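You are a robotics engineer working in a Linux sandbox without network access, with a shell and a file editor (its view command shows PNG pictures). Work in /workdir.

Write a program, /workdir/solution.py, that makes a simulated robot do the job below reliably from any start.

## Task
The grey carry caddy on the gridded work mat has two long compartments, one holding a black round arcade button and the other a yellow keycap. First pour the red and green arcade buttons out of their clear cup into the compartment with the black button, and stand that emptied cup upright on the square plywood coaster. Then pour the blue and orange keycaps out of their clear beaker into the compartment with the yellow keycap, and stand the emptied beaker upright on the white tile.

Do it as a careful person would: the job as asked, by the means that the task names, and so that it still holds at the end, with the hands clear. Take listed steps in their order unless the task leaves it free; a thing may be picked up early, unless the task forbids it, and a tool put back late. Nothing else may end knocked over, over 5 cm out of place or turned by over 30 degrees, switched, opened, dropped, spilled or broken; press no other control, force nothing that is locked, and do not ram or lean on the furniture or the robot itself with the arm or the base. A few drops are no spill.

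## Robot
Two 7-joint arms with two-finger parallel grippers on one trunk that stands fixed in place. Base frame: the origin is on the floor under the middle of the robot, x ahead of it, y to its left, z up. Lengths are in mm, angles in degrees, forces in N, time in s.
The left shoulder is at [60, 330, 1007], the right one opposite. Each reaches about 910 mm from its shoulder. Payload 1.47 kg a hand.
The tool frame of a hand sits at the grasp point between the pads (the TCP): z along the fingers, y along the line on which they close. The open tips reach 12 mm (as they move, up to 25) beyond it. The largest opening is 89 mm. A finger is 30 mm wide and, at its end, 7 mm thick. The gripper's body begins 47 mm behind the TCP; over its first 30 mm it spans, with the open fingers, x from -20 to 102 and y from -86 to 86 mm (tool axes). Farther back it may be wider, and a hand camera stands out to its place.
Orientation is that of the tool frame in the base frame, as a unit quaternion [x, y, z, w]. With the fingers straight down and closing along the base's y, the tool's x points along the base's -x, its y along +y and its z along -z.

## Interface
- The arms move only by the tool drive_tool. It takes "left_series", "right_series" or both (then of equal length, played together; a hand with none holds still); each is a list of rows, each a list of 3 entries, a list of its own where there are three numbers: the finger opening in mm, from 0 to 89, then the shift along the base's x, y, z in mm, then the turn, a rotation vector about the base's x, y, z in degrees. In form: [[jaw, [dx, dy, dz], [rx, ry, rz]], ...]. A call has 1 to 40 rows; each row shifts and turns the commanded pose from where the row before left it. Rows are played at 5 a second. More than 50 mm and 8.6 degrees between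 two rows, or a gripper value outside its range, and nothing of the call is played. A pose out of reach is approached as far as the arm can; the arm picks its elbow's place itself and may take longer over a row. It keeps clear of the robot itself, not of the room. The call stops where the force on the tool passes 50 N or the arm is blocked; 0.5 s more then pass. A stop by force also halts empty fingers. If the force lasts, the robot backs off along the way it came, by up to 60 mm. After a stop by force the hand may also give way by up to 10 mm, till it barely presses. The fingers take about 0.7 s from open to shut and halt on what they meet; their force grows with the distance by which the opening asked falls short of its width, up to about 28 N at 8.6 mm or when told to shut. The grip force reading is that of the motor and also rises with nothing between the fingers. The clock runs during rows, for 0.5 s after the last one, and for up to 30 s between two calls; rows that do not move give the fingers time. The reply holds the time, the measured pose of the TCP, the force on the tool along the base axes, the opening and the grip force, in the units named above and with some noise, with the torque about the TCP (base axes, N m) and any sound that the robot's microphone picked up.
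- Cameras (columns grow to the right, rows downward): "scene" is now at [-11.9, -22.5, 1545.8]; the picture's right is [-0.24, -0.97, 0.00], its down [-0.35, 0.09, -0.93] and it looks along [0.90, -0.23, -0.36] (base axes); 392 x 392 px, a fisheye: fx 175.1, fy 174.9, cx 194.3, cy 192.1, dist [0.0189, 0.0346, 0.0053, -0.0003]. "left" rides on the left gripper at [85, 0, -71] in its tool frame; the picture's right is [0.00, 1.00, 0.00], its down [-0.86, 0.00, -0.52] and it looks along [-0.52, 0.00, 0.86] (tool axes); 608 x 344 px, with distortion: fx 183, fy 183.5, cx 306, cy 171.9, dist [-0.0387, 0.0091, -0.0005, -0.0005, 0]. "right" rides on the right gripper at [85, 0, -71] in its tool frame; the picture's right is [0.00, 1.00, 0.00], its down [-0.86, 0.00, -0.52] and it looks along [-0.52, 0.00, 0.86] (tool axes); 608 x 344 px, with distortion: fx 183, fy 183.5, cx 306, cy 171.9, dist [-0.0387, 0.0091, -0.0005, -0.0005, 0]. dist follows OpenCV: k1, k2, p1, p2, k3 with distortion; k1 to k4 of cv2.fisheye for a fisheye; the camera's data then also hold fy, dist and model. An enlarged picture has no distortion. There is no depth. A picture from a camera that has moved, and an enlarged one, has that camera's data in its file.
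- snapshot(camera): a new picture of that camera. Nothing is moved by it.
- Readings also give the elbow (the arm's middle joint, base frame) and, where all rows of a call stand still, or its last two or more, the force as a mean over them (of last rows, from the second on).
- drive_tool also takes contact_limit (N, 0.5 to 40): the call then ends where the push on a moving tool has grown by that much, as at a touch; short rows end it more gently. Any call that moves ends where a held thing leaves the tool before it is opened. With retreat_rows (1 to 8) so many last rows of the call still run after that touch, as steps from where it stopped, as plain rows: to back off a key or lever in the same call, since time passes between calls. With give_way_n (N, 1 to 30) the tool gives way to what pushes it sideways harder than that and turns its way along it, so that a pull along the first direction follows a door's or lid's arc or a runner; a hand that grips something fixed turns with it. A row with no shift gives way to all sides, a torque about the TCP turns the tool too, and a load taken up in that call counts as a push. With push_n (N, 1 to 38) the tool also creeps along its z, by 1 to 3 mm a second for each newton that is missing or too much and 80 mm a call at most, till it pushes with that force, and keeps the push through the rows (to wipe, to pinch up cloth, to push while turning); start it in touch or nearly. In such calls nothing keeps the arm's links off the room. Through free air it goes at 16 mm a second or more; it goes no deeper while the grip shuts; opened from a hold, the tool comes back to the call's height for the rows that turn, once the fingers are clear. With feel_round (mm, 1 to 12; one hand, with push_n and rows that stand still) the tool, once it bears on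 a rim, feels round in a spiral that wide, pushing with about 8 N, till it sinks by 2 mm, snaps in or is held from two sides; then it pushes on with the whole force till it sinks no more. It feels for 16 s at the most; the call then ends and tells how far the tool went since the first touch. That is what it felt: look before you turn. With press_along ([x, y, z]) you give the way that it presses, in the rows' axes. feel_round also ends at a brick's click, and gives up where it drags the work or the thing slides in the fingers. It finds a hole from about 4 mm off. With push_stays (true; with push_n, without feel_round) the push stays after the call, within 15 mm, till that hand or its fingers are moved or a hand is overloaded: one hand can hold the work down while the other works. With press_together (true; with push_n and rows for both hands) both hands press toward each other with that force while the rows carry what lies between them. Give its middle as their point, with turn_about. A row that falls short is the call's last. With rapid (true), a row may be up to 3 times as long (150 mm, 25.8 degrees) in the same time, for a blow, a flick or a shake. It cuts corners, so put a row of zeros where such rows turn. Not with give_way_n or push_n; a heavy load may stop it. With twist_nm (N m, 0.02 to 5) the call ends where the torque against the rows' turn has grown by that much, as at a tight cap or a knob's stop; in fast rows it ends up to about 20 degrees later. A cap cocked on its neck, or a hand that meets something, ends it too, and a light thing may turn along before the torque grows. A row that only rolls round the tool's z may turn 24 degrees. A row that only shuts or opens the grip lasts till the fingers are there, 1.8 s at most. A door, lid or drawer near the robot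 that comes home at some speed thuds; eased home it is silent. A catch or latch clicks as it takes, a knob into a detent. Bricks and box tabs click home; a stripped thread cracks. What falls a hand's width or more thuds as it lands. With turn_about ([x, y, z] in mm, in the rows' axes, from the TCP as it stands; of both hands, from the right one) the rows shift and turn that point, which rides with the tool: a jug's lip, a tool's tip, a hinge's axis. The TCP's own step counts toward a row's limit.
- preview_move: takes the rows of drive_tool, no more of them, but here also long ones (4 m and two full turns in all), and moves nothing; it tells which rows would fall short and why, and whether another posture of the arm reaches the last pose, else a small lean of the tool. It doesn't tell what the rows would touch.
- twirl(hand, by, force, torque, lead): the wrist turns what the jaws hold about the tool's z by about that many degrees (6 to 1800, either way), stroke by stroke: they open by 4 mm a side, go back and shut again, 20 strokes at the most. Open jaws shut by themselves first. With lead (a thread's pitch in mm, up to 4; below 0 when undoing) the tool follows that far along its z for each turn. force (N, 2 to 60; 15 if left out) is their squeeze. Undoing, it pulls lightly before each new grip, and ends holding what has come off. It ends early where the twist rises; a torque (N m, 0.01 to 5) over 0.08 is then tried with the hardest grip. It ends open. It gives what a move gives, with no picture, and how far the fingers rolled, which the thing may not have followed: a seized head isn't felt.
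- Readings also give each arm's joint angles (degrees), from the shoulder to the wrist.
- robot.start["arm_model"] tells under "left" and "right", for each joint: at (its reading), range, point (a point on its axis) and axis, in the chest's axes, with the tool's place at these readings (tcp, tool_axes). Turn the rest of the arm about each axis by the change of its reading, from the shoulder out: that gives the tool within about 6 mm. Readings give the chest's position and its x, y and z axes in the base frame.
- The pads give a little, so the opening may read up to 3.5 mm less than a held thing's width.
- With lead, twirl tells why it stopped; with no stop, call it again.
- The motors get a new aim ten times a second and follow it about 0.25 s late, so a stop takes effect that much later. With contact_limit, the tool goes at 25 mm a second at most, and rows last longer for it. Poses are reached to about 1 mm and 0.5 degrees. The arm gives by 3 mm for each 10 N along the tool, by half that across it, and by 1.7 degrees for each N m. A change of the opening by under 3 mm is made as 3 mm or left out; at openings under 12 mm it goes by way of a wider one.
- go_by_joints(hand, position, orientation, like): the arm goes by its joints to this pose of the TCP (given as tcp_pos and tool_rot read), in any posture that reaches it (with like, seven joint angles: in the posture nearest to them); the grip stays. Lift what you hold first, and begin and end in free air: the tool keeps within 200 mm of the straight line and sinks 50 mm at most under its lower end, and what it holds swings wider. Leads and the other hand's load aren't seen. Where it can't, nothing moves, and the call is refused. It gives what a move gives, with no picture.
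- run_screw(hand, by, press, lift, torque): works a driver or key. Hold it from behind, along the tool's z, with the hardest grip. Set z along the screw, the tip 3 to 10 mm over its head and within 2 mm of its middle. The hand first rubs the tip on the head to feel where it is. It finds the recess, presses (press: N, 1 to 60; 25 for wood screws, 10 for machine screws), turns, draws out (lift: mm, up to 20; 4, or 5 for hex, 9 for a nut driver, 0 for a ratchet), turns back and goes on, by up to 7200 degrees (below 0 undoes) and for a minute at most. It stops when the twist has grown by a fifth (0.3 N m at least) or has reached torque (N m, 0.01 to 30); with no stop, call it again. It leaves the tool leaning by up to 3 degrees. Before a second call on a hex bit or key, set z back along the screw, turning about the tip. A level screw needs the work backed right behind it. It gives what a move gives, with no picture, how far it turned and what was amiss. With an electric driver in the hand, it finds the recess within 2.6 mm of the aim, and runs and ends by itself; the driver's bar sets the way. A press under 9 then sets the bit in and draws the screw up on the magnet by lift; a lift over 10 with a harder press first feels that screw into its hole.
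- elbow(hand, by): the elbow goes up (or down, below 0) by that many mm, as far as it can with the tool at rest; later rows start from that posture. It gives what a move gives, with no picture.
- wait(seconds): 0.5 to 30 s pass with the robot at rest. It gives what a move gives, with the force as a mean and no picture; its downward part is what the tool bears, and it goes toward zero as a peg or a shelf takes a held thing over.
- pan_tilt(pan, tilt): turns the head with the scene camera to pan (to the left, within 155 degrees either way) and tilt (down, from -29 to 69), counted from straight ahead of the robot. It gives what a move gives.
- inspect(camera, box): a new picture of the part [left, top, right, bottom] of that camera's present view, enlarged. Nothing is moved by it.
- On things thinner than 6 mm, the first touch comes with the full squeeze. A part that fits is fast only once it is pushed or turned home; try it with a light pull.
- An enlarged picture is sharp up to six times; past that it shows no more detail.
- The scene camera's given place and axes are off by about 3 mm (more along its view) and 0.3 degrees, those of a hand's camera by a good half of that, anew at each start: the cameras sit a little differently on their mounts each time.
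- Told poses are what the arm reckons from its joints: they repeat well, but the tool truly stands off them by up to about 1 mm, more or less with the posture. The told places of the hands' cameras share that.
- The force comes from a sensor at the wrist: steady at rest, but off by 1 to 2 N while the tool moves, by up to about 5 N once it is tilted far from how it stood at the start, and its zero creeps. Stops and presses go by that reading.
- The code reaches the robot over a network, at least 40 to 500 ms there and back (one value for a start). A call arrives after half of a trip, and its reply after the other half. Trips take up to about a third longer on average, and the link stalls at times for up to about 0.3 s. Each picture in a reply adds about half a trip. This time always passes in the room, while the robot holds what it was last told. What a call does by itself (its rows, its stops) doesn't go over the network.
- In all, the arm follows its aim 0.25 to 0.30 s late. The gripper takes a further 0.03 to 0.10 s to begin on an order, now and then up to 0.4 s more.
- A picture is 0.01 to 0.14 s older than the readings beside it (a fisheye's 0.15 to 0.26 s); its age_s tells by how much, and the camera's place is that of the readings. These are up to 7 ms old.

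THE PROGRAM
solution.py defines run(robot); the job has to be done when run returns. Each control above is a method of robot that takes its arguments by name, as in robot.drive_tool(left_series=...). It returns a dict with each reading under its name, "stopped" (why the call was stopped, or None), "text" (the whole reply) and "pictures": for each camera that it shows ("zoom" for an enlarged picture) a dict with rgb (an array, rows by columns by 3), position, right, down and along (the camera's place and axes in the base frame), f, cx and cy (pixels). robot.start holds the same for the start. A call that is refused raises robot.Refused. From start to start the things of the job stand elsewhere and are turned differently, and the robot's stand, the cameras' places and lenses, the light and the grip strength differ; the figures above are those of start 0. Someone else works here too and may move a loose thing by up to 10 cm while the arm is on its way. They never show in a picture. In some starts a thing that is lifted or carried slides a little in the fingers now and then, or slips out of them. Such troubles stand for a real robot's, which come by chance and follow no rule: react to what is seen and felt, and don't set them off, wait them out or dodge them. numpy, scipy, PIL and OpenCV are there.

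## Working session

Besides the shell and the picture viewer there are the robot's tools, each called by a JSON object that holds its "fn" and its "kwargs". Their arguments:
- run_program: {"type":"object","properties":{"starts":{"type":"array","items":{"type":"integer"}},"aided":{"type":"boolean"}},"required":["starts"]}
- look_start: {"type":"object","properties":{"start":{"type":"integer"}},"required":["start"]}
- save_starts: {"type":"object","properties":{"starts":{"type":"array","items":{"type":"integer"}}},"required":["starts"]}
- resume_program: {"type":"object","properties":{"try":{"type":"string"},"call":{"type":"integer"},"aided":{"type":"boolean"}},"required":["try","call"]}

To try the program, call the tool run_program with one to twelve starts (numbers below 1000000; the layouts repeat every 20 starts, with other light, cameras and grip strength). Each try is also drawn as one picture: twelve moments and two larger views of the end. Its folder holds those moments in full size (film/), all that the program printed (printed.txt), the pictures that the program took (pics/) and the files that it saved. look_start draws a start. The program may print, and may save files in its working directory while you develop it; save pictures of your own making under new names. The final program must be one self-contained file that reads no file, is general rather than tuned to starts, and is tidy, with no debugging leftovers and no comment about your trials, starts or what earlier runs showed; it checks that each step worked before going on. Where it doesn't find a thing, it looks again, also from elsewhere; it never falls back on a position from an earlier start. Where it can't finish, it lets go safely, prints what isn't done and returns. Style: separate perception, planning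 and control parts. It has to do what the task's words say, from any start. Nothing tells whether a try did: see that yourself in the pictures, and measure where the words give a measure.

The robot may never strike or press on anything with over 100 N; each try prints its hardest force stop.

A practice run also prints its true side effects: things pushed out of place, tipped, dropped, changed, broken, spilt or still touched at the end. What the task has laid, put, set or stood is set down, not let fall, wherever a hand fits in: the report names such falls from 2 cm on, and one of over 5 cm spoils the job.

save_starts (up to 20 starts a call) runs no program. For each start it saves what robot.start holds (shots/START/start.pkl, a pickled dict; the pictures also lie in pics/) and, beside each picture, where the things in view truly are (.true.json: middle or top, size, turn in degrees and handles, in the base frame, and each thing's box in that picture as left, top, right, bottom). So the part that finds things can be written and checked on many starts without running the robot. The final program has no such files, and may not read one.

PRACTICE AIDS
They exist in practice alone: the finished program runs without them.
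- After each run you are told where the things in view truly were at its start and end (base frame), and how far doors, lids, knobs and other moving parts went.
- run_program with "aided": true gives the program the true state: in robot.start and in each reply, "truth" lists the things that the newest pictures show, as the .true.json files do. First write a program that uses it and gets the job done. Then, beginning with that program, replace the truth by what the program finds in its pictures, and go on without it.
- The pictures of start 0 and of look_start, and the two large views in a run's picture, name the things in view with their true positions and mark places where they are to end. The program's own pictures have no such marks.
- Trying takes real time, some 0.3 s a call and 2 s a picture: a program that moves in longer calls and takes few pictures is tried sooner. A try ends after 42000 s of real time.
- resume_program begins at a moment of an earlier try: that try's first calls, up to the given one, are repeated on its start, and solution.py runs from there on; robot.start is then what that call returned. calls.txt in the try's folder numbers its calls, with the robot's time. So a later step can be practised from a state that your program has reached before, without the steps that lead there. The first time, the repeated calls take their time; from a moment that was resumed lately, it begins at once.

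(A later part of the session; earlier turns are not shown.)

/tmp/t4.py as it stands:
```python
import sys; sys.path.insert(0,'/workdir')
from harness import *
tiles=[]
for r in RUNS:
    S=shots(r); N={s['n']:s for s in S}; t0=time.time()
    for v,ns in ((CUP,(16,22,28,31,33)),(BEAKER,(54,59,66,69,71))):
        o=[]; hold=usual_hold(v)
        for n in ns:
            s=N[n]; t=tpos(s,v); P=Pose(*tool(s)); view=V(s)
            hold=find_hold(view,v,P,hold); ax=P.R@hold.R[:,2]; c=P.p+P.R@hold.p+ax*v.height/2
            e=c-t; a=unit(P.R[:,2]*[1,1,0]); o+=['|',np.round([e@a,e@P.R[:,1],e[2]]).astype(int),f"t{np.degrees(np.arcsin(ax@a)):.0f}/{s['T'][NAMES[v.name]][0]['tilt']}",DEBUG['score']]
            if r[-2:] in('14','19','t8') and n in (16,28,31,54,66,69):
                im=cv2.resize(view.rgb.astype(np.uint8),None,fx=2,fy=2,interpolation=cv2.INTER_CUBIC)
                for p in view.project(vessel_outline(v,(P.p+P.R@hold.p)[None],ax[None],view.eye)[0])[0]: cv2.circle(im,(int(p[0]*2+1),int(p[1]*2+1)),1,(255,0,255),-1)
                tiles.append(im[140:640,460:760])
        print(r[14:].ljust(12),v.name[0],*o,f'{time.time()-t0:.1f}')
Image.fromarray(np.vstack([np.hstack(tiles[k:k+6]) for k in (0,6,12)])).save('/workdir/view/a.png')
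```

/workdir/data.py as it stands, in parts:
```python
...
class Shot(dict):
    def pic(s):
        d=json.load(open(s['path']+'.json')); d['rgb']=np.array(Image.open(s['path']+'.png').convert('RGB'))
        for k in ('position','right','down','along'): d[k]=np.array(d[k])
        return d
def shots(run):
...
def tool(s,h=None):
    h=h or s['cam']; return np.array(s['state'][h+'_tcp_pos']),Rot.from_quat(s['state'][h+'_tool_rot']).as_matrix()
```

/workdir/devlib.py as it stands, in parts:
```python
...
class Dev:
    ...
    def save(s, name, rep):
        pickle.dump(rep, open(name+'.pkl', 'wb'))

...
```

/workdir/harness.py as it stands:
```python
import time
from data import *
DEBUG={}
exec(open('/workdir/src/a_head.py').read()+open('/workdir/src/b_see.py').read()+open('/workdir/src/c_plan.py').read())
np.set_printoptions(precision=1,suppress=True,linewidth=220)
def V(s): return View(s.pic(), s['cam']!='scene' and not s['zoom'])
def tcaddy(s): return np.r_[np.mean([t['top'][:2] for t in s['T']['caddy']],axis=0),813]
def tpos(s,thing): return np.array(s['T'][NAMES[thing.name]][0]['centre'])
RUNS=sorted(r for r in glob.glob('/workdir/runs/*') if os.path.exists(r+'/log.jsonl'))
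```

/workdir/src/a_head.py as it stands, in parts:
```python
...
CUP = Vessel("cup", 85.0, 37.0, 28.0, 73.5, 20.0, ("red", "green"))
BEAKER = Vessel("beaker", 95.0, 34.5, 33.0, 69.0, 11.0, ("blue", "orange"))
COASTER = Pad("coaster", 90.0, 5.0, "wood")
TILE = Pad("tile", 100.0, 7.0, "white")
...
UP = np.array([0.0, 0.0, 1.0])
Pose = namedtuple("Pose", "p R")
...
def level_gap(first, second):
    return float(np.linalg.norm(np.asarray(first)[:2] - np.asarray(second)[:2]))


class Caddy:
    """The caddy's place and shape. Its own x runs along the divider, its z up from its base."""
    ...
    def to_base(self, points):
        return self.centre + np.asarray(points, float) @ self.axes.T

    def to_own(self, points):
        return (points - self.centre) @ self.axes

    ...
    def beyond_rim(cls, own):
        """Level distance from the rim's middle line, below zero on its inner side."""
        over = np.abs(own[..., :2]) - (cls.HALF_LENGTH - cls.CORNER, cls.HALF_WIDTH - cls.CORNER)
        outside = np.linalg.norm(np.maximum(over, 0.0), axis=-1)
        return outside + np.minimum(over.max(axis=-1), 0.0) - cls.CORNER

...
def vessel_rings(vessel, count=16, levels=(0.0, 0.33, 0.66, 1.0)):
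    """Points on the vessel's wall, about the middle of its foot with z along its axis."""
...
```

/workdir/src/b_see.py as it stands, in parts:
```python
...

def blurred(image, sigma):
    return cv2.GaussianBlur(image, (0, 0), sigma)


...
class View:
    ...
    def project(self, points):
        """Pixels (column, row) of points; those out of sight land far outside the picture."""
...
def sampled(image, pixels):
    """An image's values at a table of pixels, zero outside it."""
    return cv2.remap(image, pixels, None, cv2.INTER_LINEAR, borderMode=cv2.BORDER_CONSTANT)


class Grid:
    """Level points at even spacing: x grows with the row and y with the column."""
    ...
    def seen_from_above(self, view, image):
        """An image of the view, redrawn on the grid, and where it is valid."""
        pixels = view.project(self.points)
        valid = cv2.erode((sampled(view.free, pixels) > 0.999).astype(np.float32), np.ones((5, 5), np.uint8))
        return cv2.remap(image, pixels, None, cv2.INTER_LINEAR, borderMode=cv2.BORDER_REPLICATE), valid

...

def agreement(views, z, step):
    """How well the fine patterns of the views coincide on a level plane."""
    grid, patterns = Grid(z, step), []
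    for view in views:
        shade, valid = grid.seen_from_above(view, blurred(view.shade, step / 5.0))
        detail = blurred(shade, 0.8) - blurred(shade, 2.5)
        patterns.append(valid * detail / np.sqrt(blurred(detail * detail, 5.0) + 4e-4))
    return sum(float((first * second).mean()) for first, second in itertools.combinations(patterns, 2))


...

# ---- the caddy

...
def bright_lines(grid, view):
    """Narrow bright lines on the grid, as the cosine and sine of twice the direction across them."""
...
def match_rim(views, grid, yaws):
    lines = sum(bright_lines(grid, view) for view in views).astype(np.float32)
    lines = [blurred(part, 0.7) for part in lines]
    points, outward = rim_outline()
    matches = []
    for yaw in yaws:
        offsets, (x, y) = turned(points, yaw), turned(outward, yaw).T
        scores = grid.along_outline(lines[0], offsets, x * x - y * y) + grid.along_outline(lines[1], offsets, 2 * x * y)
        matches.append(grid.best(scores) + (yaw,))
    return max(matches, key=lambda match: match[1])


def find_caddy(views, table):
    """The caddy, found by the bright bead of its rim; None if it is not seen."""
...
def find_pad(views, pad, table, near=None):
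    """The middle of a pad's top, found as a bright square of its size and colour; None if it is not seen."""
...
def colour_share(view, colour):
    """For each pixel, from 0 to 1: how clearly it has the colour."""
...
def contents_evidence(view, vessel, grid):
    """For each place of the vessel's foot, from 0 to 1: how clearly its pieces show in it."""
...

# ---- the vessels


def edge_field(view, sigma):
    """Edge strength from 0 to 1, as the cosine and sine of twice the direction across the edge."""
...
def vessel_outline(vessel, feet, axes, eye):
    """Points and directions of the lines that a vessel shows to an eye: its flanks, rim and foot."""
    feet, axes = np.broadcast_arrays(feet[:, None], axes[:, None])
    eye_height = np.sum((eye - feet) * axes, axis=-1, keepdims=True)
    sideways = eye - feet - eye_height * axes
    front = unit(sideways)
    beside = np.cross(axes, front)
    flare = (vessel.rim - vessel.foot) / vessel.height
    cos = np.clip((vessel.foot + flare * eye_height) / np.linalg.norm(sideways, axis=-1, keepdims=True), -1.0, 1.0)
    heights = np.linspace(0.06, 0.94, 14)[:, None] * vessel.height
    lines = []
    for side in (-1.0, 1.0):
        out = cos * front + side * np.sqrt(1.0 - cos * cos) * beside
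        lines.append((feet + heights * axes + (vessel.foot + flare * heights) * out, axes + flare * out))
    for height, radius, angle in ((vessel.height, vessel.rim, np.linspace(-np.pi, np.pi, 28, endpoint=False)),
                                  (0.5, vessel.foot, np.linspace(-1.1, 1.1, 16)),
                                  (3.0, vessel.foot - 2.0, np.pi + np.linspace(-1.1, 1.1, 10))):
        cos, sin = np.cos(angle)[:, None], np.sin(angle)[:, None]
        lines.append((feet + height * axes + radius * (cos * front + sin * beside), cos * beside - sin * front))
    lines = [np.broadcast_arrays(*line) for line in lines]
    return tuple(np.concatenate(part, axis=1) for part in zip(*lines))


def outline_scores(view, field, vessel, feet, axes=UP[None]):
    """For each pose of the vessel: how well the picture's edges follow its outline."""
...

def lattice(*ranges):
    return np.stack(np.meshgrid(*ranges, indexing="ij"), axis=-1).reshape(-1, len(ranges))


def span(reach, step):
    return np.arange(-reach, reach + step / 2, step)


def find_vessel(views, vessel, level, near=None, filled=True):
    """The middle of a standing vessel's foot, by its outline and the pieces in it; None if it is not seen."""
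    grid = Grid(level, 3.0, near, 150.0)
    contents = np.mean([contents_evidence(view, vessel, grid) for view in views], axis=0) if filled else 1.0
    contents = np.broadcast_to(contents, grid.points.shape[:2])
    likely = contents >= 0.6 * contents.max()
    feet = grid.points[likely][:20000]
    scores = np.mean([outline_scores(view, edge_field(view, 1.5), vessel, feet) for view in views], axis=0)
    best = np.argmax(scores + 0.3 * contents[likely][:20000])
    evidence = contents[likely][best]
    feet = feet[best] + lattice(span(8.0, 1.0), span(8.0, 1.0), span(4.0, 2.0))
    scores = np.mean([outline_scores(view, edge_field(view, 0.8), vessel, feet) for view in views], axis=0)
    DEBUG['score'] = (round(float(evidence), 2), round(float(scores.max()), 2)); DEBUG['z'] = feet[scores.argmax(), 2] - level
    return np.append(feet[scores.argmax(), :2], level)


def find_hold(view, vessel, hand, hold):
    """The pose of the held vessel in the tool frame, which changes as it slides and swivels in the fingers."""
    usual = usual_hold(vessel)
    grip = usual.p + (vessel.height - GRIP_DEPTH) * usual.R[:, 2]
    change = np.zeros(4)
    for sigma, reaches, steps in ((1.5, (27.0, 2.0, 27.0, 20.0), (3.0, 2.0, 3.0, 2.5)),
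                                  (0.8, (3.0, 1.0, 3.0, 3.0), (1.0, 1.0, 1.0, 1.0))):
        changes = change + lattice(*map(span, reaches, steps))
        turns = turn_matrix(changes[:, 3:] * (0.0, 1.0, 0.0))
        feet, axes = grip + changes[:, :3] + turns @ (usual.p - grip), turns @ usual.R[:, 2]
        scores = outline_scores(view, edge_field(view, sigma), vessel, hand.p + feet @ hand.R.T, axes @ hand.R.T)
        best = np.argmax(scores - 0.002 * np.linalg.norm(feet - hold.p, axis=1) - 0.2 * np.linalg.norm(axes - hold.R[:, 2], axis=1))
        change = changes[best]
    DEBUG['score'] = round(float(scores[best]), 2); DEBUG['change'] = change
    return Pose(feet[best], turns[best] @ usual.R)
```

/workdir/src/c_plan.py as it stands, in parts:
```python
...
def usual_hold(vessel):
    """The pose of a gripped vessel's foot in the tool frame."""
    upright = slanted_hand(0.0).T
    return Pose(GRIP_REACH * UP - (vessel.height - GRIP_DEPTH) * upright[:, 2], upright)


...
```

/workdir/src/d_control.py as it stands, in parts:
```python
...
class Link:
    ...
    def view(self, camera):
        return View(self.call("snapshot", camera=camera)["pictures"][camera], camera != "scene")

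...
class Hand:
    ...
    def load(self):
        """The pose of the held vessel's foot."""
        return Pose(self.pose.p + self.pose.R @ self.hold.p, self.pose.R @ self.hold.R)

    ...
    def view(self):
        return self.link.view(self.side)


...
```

```bash
cd /workdir; python3 - <<'E'
s=open('src/b_see.py').read()
a=s.index('def agreement('); b=s.index('# ---- the caddy')
s=s[:a]+'''def fine_pattern(grid, view):
    shade, valid = grid.seen_from_above(view, blurred(view.shade, grid.step / 5.0))
    detail = blurred(shade, 0.8) - blurred(shade, 2.5)
    return valid * detail / np.sqrt(blurred(detail * detail, 5.0) + 4e-4)


def find_table(pairs):
    """The height of the bench: the level on which the two views of each pair show the same pattern."""
    def agreement(z, step):
        grid = Grid(z, step)
        return sum((fine_pattern(grid, first) * fine_pattern(grid, second)).mean() for first, second in pairs)

    rough = max(np.arange(600.0, 1000.0, 8.0), key=lambda z: agreement(z, 5.0))
    return float(max(rough + span(8.0, 1.0), key=lambda z: agreement(z, 2.5)))


'''+s[b:]
a=s.index('def lattice('); b=s.index('def find_vessel(')
helpers=s[a:b]; s=s[:a]+s[b:]
s=s.replace('def blurred(',helpers+'def blurred(',1)
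s=s.replace("lines = sum(bright_lines(grid, view) for view in views).astype(np.float32)\n    lines = [blurred(part, 0.7) for part in lines]","lines = [blurred(part, 0.7) for part in np.mean([bright_lines(grid, view) for view in views], axis=0, dtype=np.float32)]")
a=s.index('def find_vessel('); b=s.index('def find_hold(')
s=s[:a]+'''def find_vessel(views, vessel, level, near=None, filled=True):
    """The middle of a standing vessel's foot, by its outline and the pieces in it; None if it is not seen."""
    grid = Grid(level, 3.0, near, 150.0)
    feet, contents = grid.points.reshape(-1, 3), np.ones((len(views), grid.points[..., 0].size))
    if filled:
        contents = np.array([contents_evidence(view, vessel, grid).ravel() for view in views])
    likely = np.argsort(-contents.mean(axis=0))[:1000 if filled else 20000]
    scores = np.mean([outline_scores(view, edge_field(view, 1.5), vessel, feet[likely]) for view in views], axis=0)
    best = likely[np.argmax(scores + 0.3 * contents.mean(axis=0)[likely])]
    feet = feet[best] + lattice(span(8.0, 1.0), span(8.0, 1.0), span(4.0, 2.0))
    scores = np.array([outline_scores(view, edge_field(view, 0.8), vessel, feet) for view in views])
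    fit = scores.mean(axis=0).argmax()
    DEBUG['score'] = (round(float(contents[:, best].max()), 2), round(float(scores[:, fit].max()), 2)); DEBUG['z'] = feet[fit, 2] - level
    return np.append(feet[fit, :2], level)


'''+s[b:]
open('src/b_see.py','w').write(s)
E
cat > /tmp/t7.py <<'E'
import sys; sys.path.insert(0,'/workdir')
from harness import *
R={}
def add(k,x): R.setdefault(k,[]).append(x)
for r in RUNS:
    S=shots(r); N={s['n']:s for s in S}
    for v,ns,held,other in ((CUP,(9,11,13,37),(31,),(47,49,75)),(BEAKER,(47,49,51,75),(69,),(9,11,37))):
        f=find_vessel([V(s) for s in S[:3]],v,813.); add(v.name+' wide',DEBUG['score']+(level_gap(f,tpos(S[2],v)),))
        for n in ns:
            s=N[n]; t=tpos(s,v); lev=round(t[2]-v.height/2); filled=n not in(37,75)
            f=find_vessel([V(s)],v,lev,t+[60,-70,0],filled); add(v.name+f' near {filled}',DEBUG['score']+(level_gap(f,t),))
            if n in (9,47,37,75):
                for d in (1,-1):
                    f=find_vessel([V(s)],v,lev,t+[0,d*200,0],filled); add(v.name+f' NEG {filled}',DEBUG['score']+(level_gap(f,t),))
    ns=(20,21,22); f=find_vessel([V(N[n]) for n in ns],CUP,813.); add('cup wide NEG',DEBUG['score']+(0,))
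    ns=(58,59,60); f=find_vessel([V(N[n]) for n in ns],BEAKER,813.); add('beaker wide NEG',DEBUG['score']+(0,))
    for pad,n in ((COASTER,69),(TILE,31)):
        find_pad([V(N[n])],pad,813.,tool(N[n])[0]); add(pad.name+' NEG other',(DEBUG['score'][0],))
    for pad,n,d in ((COASTER,31,-1),(TILE,69,1)):
        find_pad([V(N[n])],pad,813.,tpos(N[n],pad)+[300,0,0]); add(pad.name+' NEG',(DEBUG['score'][0],))
    c=find_caddy([V(s) for s in S[:3]],813.); add('caddy',(DEBUG['score'],))
    find_caddy([V(N[20]),V(N[21])],813.); add('caddy2',(DEBUG['score'],))
    find_caddy([V(N[20]),V(N[21])],650.); add('caddy NEG',(DEBUG['score'],))
np.set_printoptions(precision=2)
for k,x in R.items(): print(k.ljust(22),'min',np.min(x,0),'med',np.median(x,0),'max',np.max(x,0))
E
python3 /tmp/t7.py
```

```text
cup wide               min [0.79 0.41 0.  ] med [1.  0.5 2. ] max [1.   0.58 4.12]
cup near True          min [0.29 0.35 1.  ] med [1.   0.43 2.24] max [1.   0.54 5.  ]
cup NEG True           min [  0.     0.06 131.91] med [  0.     0.09 164.45] max [  0.     0.24 272.92]
cup near False         min [1.   0.39 1.  ] med [1.   0.43 2.83] max [1.   0.46 5.  ]
cup NEG False          min [ 1.    0.18 70.01] med [  1.     0.23 147.44] max [  1.     0.43 352.42]
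beaker wide            min [0.82 0.18 1.  ] med [1.   0.32 3.16] max [1.  0.4 7. ]
beaker near True       min [0.86 0.38 1.  ] med [1.   0.52 2.83] max [1.   0.58 6.4 ]
beaker NEG True        min [ 0.    0.06 73.82] med [  0.     0.17 157.93] max [  0.09   0.3  377.64]
beaker near False      min [1.   0.41 0.  ] med [1.   0.48 2.24] max [1.   0.55 8.06]
beaker NEG False       min [ 1.    0.17 68.62] med [  1.     0.3  150.81] max [  1.     0.42 379.45]
cup wide NEG           min [0.01 0.19 0.  ] med [0.34 0.26 0.  ] max [0.5  0.35 0.  ]
beaker wide NEG        min [0.46 0.19 0.  ] med [0.5  0.24 0.  ] max [1.   0.28 0.  ]
coaster NEG other      min [0.1] med [0.24] max [0.28]
tile NEG other         min [0.13] med [0.17] max [0.2]
coaster NEG            min [0.02] med [0.2] max [0.32]
tile NEG               min [0.09] med [0.14] max [0.23]
caddy                  min [0.18] med [0.37] max [0.44]
caddy2                 min [0.23] med [0.4] max [0.51]
caddy NEG              min [0.19] med [0.34] max [0.39]
```

```bash
cd /workdir; cp src/b_see.py /tmp/b_old.py; python3 - <<'E'
s=open('src/b_see.py').read()
a=s.index('    heights = np.linspace(0.06'); b=s.index('def find_vessel(')
s=s[:a]+'''    heights = np.linspace(0.06, 0.94, LINE_POINTS)[:, None] * vessel.height
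    lines = []
    for side in (-1.0, 1.0):
        out = cos * front + side * np.sqrt(1.0 - cos * cos) * beside
        lines.append((feet + heights * axes + (vessel.foot + flare * heights) * out, axes + flare * out))
    for height, radius, middle in ((vessel.height, vessel.rim, 0.0), (vessel.height, vessel.rim, np.pi),
                                   (0.5, vessel.foot, 0.0), (3.0, vessel.foot - 2.0, np.pi)):
        angle = middle + np.linspace(-1.35, 1.35, LINE_POINTS)[:, None]
        cos, sin = np.cos(angle), np.sin(angle)
        lines.append((feet + height * axes + radius * (cos * front + sin * beside), cos * beside - sin * front))
    lines = [np.broadcast_arrays(*line) for line in lines]
    return tuple(np.concatenate(part, axis=1) for part in zip(*lines))


def outline_scores(view, field, vessel, feet, axes=UP[None]):
    """For each pose of the vessel: how well the picture's edges follow all lines of its outline."""
    points, directions = vessel_outline(vessel, feet, axes, view.eye)
    pixels = view.project(points)
    x, y = np.moveaxis(view.project(points + 0.5 * directions) - pixels, -1, 0)
    edges = sampled(field, pixels)
    support = ((y * y - x * x) * edges[..., 0] - 2 * x * y * edges[..., 1]) / (x * x + y * y + 1e-9)
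    lines = support.reshape(len(support), -1, LINE_POINTS).mean(axis=2)
    return np.sqrt(np.maximum(lines + 0.05, 0.0)).mean(axis=1) ** 2


'''+s[b:]
s=s.replace("# ---- the vessels\n","# ---- the vessels\n\nLINE_POINTS = 14\n")
s=s.replace("def find_vessel(views, vessel, level, near=None, filled=True):","def find_vessel(views, vessel, level, near=None, filled=True, reach=150.0):").replace("Grid(level, 3.0, near, 150.0)","Grid(level, 3.0, near, reach)")
open('src/b_see.py','w').write(s)
t=open('/tmp/t7.py').read()
t=t.replace("    ns=(20,21,22)","""                    if not filled: f=find_vessel([V(s)],v,lev,t+[0,d*70,0],filled,25.); add(v.name+f' NEG narrow',DEBUG['score']+(level_gap(f,t),))
    ns=(20,21,22)""",1)
t=t[:t.index("    for pad,n in ((COASTER,69)")]+t[t.index("np.set_printoptions(precision=2)"):]
open('/tmp/t7.py','w').write(t)
E
python3 /tmp/t7.py;  python3 /tmp/t4.py | cut -c1-170
```

```text
cup wide               min [0.79 0.43 1.  ] med [1.   0.51 2.  ] max [1.   0.57 4.47]
cup near True          min [0.32 0.25 0.  ] med [1.   0.43 2.24] max [ 1.    0.54 11.18]
cup NEG True           min [  0.     0.09 130.92] med [  0.     0.11 166.45] max [  0.     0.24 268.41]
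cup near False         min [1.   0.42 1.  ] med [1.   0.44 2.24] max [1.   0.49 5.83]
cup NEG False          min [ 1.    0.19 70.03] med [  1.     0.25 162.57] max [  1.     0.42 331.56]
cup NEG narrow         min [ 1.    0.15 53.6 ] med [ 1.    0.2  74.41] max [ 1.    0.33 93.74]
beaker wide            min [0.82 0.24 1.  ] med [1.   0.36 4.  ] max [1.   0.42 7.07]
beaker near True       min [0.86 0.4  1.  ] med [1.   0.54 2.83] max [1.   0.61 5.83]
beaker NEG True        min [ 0.    0.09 74.81] med [  0.     0.16 165.11] max [  0.09   0.25 389.32]
beaker near False      min [1.   0.45 0.  ] med [1.   0.54 2.  ] max [1.   0.6  7.21]
beaker NEG False       min [ 1.    0.15 71.45] med [  1.     0.29 159.89] max [  1.     0.45 380.38]
beaker NEG narrow      min [ 1.    0.14 41.68] med [ 1.    0.19 77.  ] max [  1.    0.3 102. ]
cup wide NEG           min [0.01 0.2  0.  ] med [0.34 0.29 0.  ] max [0.5 0.4 0. ]
beaker wide NEG        min [0.47 0.18 0.  ] med [0.5  0.24 0.  ] max [1.   0.29 0.  ]
007_start7   c | [-2  0 -2] t-0/0 0.36 | [-2 -2 -1] t0/0 0.33 | [-1 -2 -1] t0/0 0.47 | [ 0 -3 -1] t1/0 0.5 | [-2 -2 -2] t-1/0 0.44 2.1
007_start7   b | [ 1  0 -1] t-0/0 0.66 | [ 2  1 -1] t1/0 0.6 | [ 1  0 -1] t1/0 0.61 | [ 2  0 -1] t1/0 0.69 | [ 1  1 -1] t1/0 0.66 3.9
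008_start10  c | [ 2 -1  4] t-1/0 0.37 | [-1 -3  3] t-1/0 0.31 | [-3 -1  4] t1/1 0.44 | [-5 -2  4] t4/3 0.48 | [-4 -1  4] t4/4 0.4 1.8
008_start10  b | [ 2  2 -3] t-0/0 0.64 | [ 3  2 -1] t4/0 0.56 | [ 3  2 -2] t5/0 0.52 | [ 4  1 -3] t1/0 0.64 | [ 4  1 -3] t0/0 0.66 3.5
008_start11  c | [ 0  1 -1] t-0/0 0.35 | [ 0  1 -1] t0/1 0.34 | [ 0  0 -2] t0/1 0.45 | [ 0  1 -1] t-1/0 0.46 | [-1  0 -2] t-1/0 0.43 1.7
008_start11  b | [ 1 -1  1] t1/0 0.57 | [ 0 -2  1] t1/0 0.52 | [ 0 -2  1] t1/0 0.52 | [ 0 -1  1] t1/0 0.6 | [ 0 -2  2] t1/0 0.65 3.6
008_start13  c | [ 2  0 -1] t-0/0 0.41 | [ 0 -2 -1] t-0/0 0.44 | [ 1 -3 -1] t0/0 0.52 | [ 1 -3 -2] t-0/0 0.53 | [ 1 -3 -2] t-1/0 0.44 2.1
008_start13  b | [-2  3  2] t1/0 0.6 | [-1  3  2] t1/0 0.55 | [-2  2  1] t-1/1 0.52 | [-2  3  1] t-1/1 0.58 | [-2  3  0] t-1/0 0.57 3.9
008_start14  c | [1 0 0] t-0/0 0.34 | [ 0 -2 -1] t2/1 0.32 | [-1  0  1] t5/4 0.43 | [ 2 -1 -1] t5/7 0.47 | [ 2  0 -1] t6/7 0.37 1.7
008_start14  b | [-1  1  0] t-0/0 0.62 | [0 1 1] t0/1 0.55 | [-1  1  0] t-6/8 0.51 | [-1  0  0] t-8/7 0.6 | [ 0  0 -1] t-8/8 0.52 4.0
008_start15  c | [-1  1 -1] t0/1 0.44 | [-3  0 -1] t-1/1 0.41 | [-2  0 -2] t-1/1 0.46 | [-1 -1 -1] t-1/1 0.49 | [-2  0 -1] t-1/0 0.46 2.0
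008_start15  b | [4 0 0] t-0/0 0.67 | [ 4  0 -1] t0/0 0.56 | [ 4 -1 -1] t-0/1 0.54 | [ 4  0 -1] t1/1 0.7 | [ 4 -1 -1] t1/1 0.62 4.2
008_start16  c | [-1  1 -1] t3/3 0.39 | [-1 -1 -1] t3/2 0.33 | [ 0 -1 -1] t4/4 0.45 | [ 1  0 -2] t5/6 0.42 | [1 1 0] t6/7 0.36 2.1
008_start16  b | [-1  2  0] t0/1 0.63 | [-3  2 -1] t0/2 0.57 | [-4  2 -1] t0/2 0.57 | [-1  1  0] t0/4 0.68 | [-2  1  1] t-4/4 0.63 4.3
008_start17  c | [-2 -3 -2] t-1/0 0.33 | [-2 -1 -2] t-1/0 0.33 | [-3 -1 -2] t-1/0 0.48 | [-3 -1 -2] t-1/0 0.45 | [-1  0 -1] t1/0 0.43 1.9
008_start17  b | [ 2  0 -2] t-2/0 0.6 | [0 0 1] t0/0 0.52 | [1 0 2] t1/0 0.53 | [1 0 2] t0/0 0.64 | [1 0 2] t0/0 0.66 4.1
008_start18  c | [-4  2  1] t1/0 0.45 | [-4  1  0] t5/2 0.38 | [-6  1  2] t7/4 0.42 | [-4  2  2] t6/4 0.47 | [1 3 0] t7/4 0.36 2.1
008_start18  b | [ 4 -3  0] t1/0 0.68 | [ 3 -3  0] t0/0 0.63 | [ 4 -3  0] t-3/2 0.6 | [ 5 -2  0] t-3/3 0.63 | [ 4 -2 -1] t-3/3 0.64 4.2
008_start19  c | [-3  0 -1] t-2/0 0.42 | [-3 -1  0] t-1/0 0.41 | [-4  0 -1] t-3/2 0.41 | [-3  0  0] t-3/3 0.45 | [ 0 -1  2] t-0/3 0.39 2.4
008_start19  b | [3 0 0] t0/0 0.67 | [ 4 -1 -1] t1/2 0.6 | [4 1 0] t-3/5 0.59 | [ 2  0 -1] t-7/7 0.63 | [ 2  0 -2] t-7/7 0.6 4.7
008_start20  c | [-3  0 -2] t-0/0 0.43 | [-3 -1 -2] t-0/1 0.42 | [-3 -2 -2] t0/0 0.54 | [-3 -1 -2] t0/1 0.51 | [-4 -1 -1] t-1/0 0.43 2.1
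008_start20  b | [-1  1  0] t0/0 0.64 | [-1  2 -2] t0/0 0.61 | [ 0  2 -1] t0/1 0.58 | [ 1  2 -1] t-0/0 0.66 | [ 1  1 -1] t-1/0 0.69 4.1
008_start8   c | [-6 -1 -1] t-1/1 0.42 | [-4 -1  0] t-1/1 0.36 | [-6 -1  0] t-1/1 0.41 | [-5 -1  1] t1/0 0.46 | [-7 -2  0] t1/1 0.36 2.3
008_start8   b | [ 2  1 -1] t-0/0 0.65 | [3 2 1] t2/0 0.59 | [3 2 1] t2/0 0.6 | [ 1  1 -1] t-1/0 0.63 | [ 1  3 -1] t-1/0 0.62 4.3
008_start9   c | [ 3  0 -1] t1/0 0.4 | [-1 -2 -1] t1/0 0.41 | [-1 -2 -1] t1/0 0.46 | [-2 -2 -1] t-1/0 0.53 | [ 1 -2 -1] t1/0 0.43 2.1
008_start9   b | [ 3 -1 -1] t1/0 0.72 | [ 4 -1 -1] t1/0 0.64 | [ 3  0 -1] t0/1 0.63 | [ 2 -1 -1] t-0/0 0.71 | [ 2 -1 -1] t0/0 0.69 4.2
```

```bash
cd /workdir; cp /tmp/b_old.py src/b_see.py; python3 - <<'E'
s=open('src/b_see.py').read()
s=s.replace("def find_vessel(views, vessel, level, near=None, filled=True):","def find_vessel(views, vessel, level, near=None, filled=True, reach=150.0):").replace("Grid(level, 3.0, near, 150.0)","Grid(level, 3.0, near, reach)")
s+='''

def holds_pieces(view, vessel, load):
    """Whether a piece lies on the bottom of the upright vessel in the hand."""
    wall = vessel_rings(vessel, 24, (0.0, (vessel.piece_height + 8.0) / vessel.height)) * (0.85, 0.85, 1.0)
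    pixels = view.project(load.p + wall @ load.R.T)
    bottom = cv2.fillConvexPoly(np.zeros_like(view.free), cv2.convexHull(pixels).astype(np.int32), 1.0)
    DEBUG['share'] = [round(float((colour_share(view, colour) * bottom).sum() / bottom.sum()), 3) for colour in vessel.contents]
    return any((colour_share(view, colour) * bottom).sum() > 0.012 * bottom.sum() for colour in vessel.contents)


# ---- what lies in the caddy


def on_floor(view, image, caddy, side):
    """An image of the view, redrawn on a compartment's floor with a pixel for each mm, where that is in sight."""
    own = lattice(span(162.0, 1.0), side * (58.0 + span(52.0, 1.0)), [Caddy.FLOOR + 8.0]).reshape(325, 105, 3)
    eye = caddy.to_own(view.eye)
    at_rim = own + (eye - own) * (Caddy.RIM - own[..., 2:]) / (eye[2] - own[..., 2:])
    in_sight = (Caddy.beyond_rim(at_rim) < -Caddy.BEAD) & (side * at_rim[..., 1] > Caddy.DIVIDER_HALF_WIDTH)
    return sampled(image, view.project(caddy.to_base(own))), in_sight


def piece_evidence(view, caddy, side, colour):
    """From 0 to 1: how clearly a piece of the colour lies in a compartment."""
    if colour == "black":
        shade, in_sight = on_floor(view, view.shade, caddy, side)
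        around = cv2.morphologyEx(blurred(shade, 2.0), cv2.MORPH_CLOSE, np.ones((41, 41), np.uint8))
        share = np.clip((around - shade - 0.3) / 0.3, 0.0, 1.0)
    else:
        share, in_sight = on_floor(view, colour_share(view, colour), caddy, side)
    return float(blurred(share * in_sight, 5.0).max())
'''
open('src/b_see.py','w').write(s)
E
python3 /tmp/t7.py | grep -E "narrow|False"
cat > /tmp/t8.py <<'E'
import sys; sys.path.insert(0,'/workdir')
from harness import *
np.set_printoptions(precision=2)
for r in RUNS:
    S=shots(r); N={s['n']:s for s in S}; o=[]
    c=find_caddy([V(s) for s in S[:3]],813.); v=V(S[0])
    o+=[np.array([piece_evidence(v,c,sd,col) for col in('black','yellow') for sd in (-1,1)])]
    for n,sd,cols in ((42,-1,('black','yellow','red','green')),(80,1,('black','yellow','blue','orange'))):
        v=V(N[n]); o+=[np.array([piece_evidence(v,c,sd,col) for col in cols])]
    for ves,ns in ((CUP,(22,28)),(BEAKER,(59,66))):
        for n in ns:
            v=V(N[n]); P=Pose(*tool(N[n])); h=find_hold(v,ves,P,usual_hold(ves)); holds_pieces(v,ves,Pose(P.p+P.R@h.p,P.R@h.R)); o+=[DEBUG['share']]
    print(r[14:].ljust(12),*o)
E
python3 /tmp/t8.py
```

```text
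cup near False         min [1.   0.39 1.  ] med [1.   0.43 2.83] max [1.   0.46 5.  ]
cup NEG False          min [ 1.    0.18 70.01] med [  1.     0.23 147.44] max [  1.     0.43 352.42]
cup NEG narrow         min [ 1.    0.14 45.04] med [ 1.    0.19 73.61] max [ 1.    0.29 93.21]
beaker near False      min [1.   0.41 0.  ] med [1.   0.48 2.24] max [1.   0.55 8.06]
beaker NEG False       min [ 1.    0.17 68.62] med [  1.     0.3  150.81] max [  1.     0.42 379.45]
beaker NEG narrow      min [ 1.    0.14 41.68] med [ 1.    0.19 79.95] max [ 1.    0.29 92.91]
007_start7   [0.94 0.33 0.   0.81] [0.98 0.   0.66 0.96] [0.24 0.77 0.62 0.47] [0.043, 0.013] [0.0, 0.0] [0.066, 0.097] [0.0, 0.0]
008_start10  [0.98 0.38 0.   0.64] [0.83 0.   0.59 0.65] [0.38 0.61 0.84 0.08] [0.004, 0.013] [0.0, 0.0] [0.086, 0.093] [0.0, 0.0]
008_start11  [0.23 0.07 0.   0.58] [1.   0.   0.99 0.2 ] [0.46 0.78 0.86 0.63] [0.028, 0.001] [0.0, 0.0] [0.056, 0.092] [0.0, 0.0]
008_start13  [0.98 0.18 0.   0.73] [0.8  0.   0.58 0.98] [0.2  0.72 0.85 0.58] [0.037, 0.005] [0.0, 0.0] [0.068, 0.115] [0.0, 0.0]
008_start14  [0.32 0.1  0.   0.62] [0.94 0.   0.04 0.44] [0.25 0.72 0.86 0.78] [0.034, 0.025] [0.0, 0.0] [0.08, 0.093] [0.0, 0.0]
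008_start15  [0.98 0.4  0.   0.76] [0.78 0.   0.51 0.97] [0.33 0.81 0.72 0.77] [0.043, 0.018] [0.0, 0.0] [0.025, 0.126] [0.0, 0.0]
008_start16  [0.98 0.2  0.   0.53] [0.97 0.   0.99 0.13] [0.4  0.7  0.35 0.76] [0.015, 0.01] [0.0, 0.0] [0.083, 0.091] [0.0, 0.0]
008_start17  [0.67 0.03 0.   0.59] [0.88 0.   0.98 0.37] [0.25 0.72 0.58 0.48] [0.004, 0.014] [0.0, 0.0] [0.072, 0.096] [0.0, 0.0]
008_start18  [0.98 0.09 0.   0.73] [0.81 0.   0.61 0.72] [0.87 0.73 0.25 0.45] [0.015, 0.0] [0.0, 0.0] [0.044, 0.115] [0.0, 0.0]
008_start19  [0.93 0.41 0.   0.79] [0.95 0.   0.98 0.32] [0.28 0.73 0.53 0.47] [0.029, 0.007] [0.0, 0.0] [0.062, 0.101] [0.0, 0.0]
008_start20  [0.98 0.09 0.   0.4 ] [0.96 0.   0.   0.98] [0.4  0.66 0.87 0.3 ] [0.003, 0.032] [0.0, 0.0] [0.026, 0.103] [0.0, 0.0]
008_start8   [0.98 0.36 0.   0.78] [0.77 0.   0.63 0.6 ] [0.33 0.76 0.12 0.71] [0.02, 0.0] [0.0, 0.0] [0.015, 0.123] [0.0, 0.0]
008_start9   [0.98 0.14 0.   0.71] [0.93 0.   0.59 0.55] [0.39 0.64 0.83 0.56] [0.011, 0.002] [0.0, 0.0] [0.1, 0.097] [0.0, 0.0]
```

```bash
cd /workdir; cat > /tmp/t9.py <<'E'
import sys; sys.path.insert(0,'/workdir')
from harness import *
tiles=[]
for r in RUNS:
    N={s['n']:s for s in shots(r)}
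    a=N[22].pic()['rgb'][100:220,245:365]; b=N[42].pic()['rgb'][90:210,245:365]; c=N[80].pic()['rgb'][90:210,245:365]; d=N[13].pic()['rgb'][90:210,245:365]
    tiles.append(np.vstack([a,d,b,c]))
    hsv=cv2.cvtColor(blurred(a.astype(np.float32),1.0),cv2.COLOR_RGB2HSV)
    g=hsv[(hsv[...,0]>90)&(hsv[...,0]<170)]; rd=hsv[(hsv[...,0]>340)|(hsv[...,0]<12)]
    print(r[14:],np.median(a.reshape(-1,3),0),'green',np.sort(g[:,1])[-200].round(2),'red',np.sort(rd[:,1])[-200].round(2))
Image.fromarray(np.hstack(tiles)).save('/workdir/view/a.png')
E
python3 /tmp/t9.py
```

```text
007_start7 [117. 114. 108.] green 0.2 red 0.29
008_start10 [138. 144. 147.] green 0.2 red 0.18
008_start11 [142. 139. 131.] green 0.17 red 0.26
008_start13 [140. 139. 137.] green 0.19 red 0.25
008_start14 [120. 120. 114.] green 0.23 red 0.28
008_start15 [113. 114. 110.] green 0.22 red 0.29
008_start16 [125. 128. 126.] green 0.17 red 0.22
008_start17 [132. 139. 146.] green 0.22 red 0.17Traceback (most recent call last):
  File "/tmp/t9.py", line 10, in <module>
    print(r[14:],np.median(a.reshape(-1,3),0),'green',np.sort(g[:,1])[-200].round(2),'red',np.sort(rd[:,1])[-200].round(2))
                                                                                           ~~~~~~~~~~~~~~~~^^^^^^
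IndexError: index -200 is out of bounds for axis 0 with size 162
```

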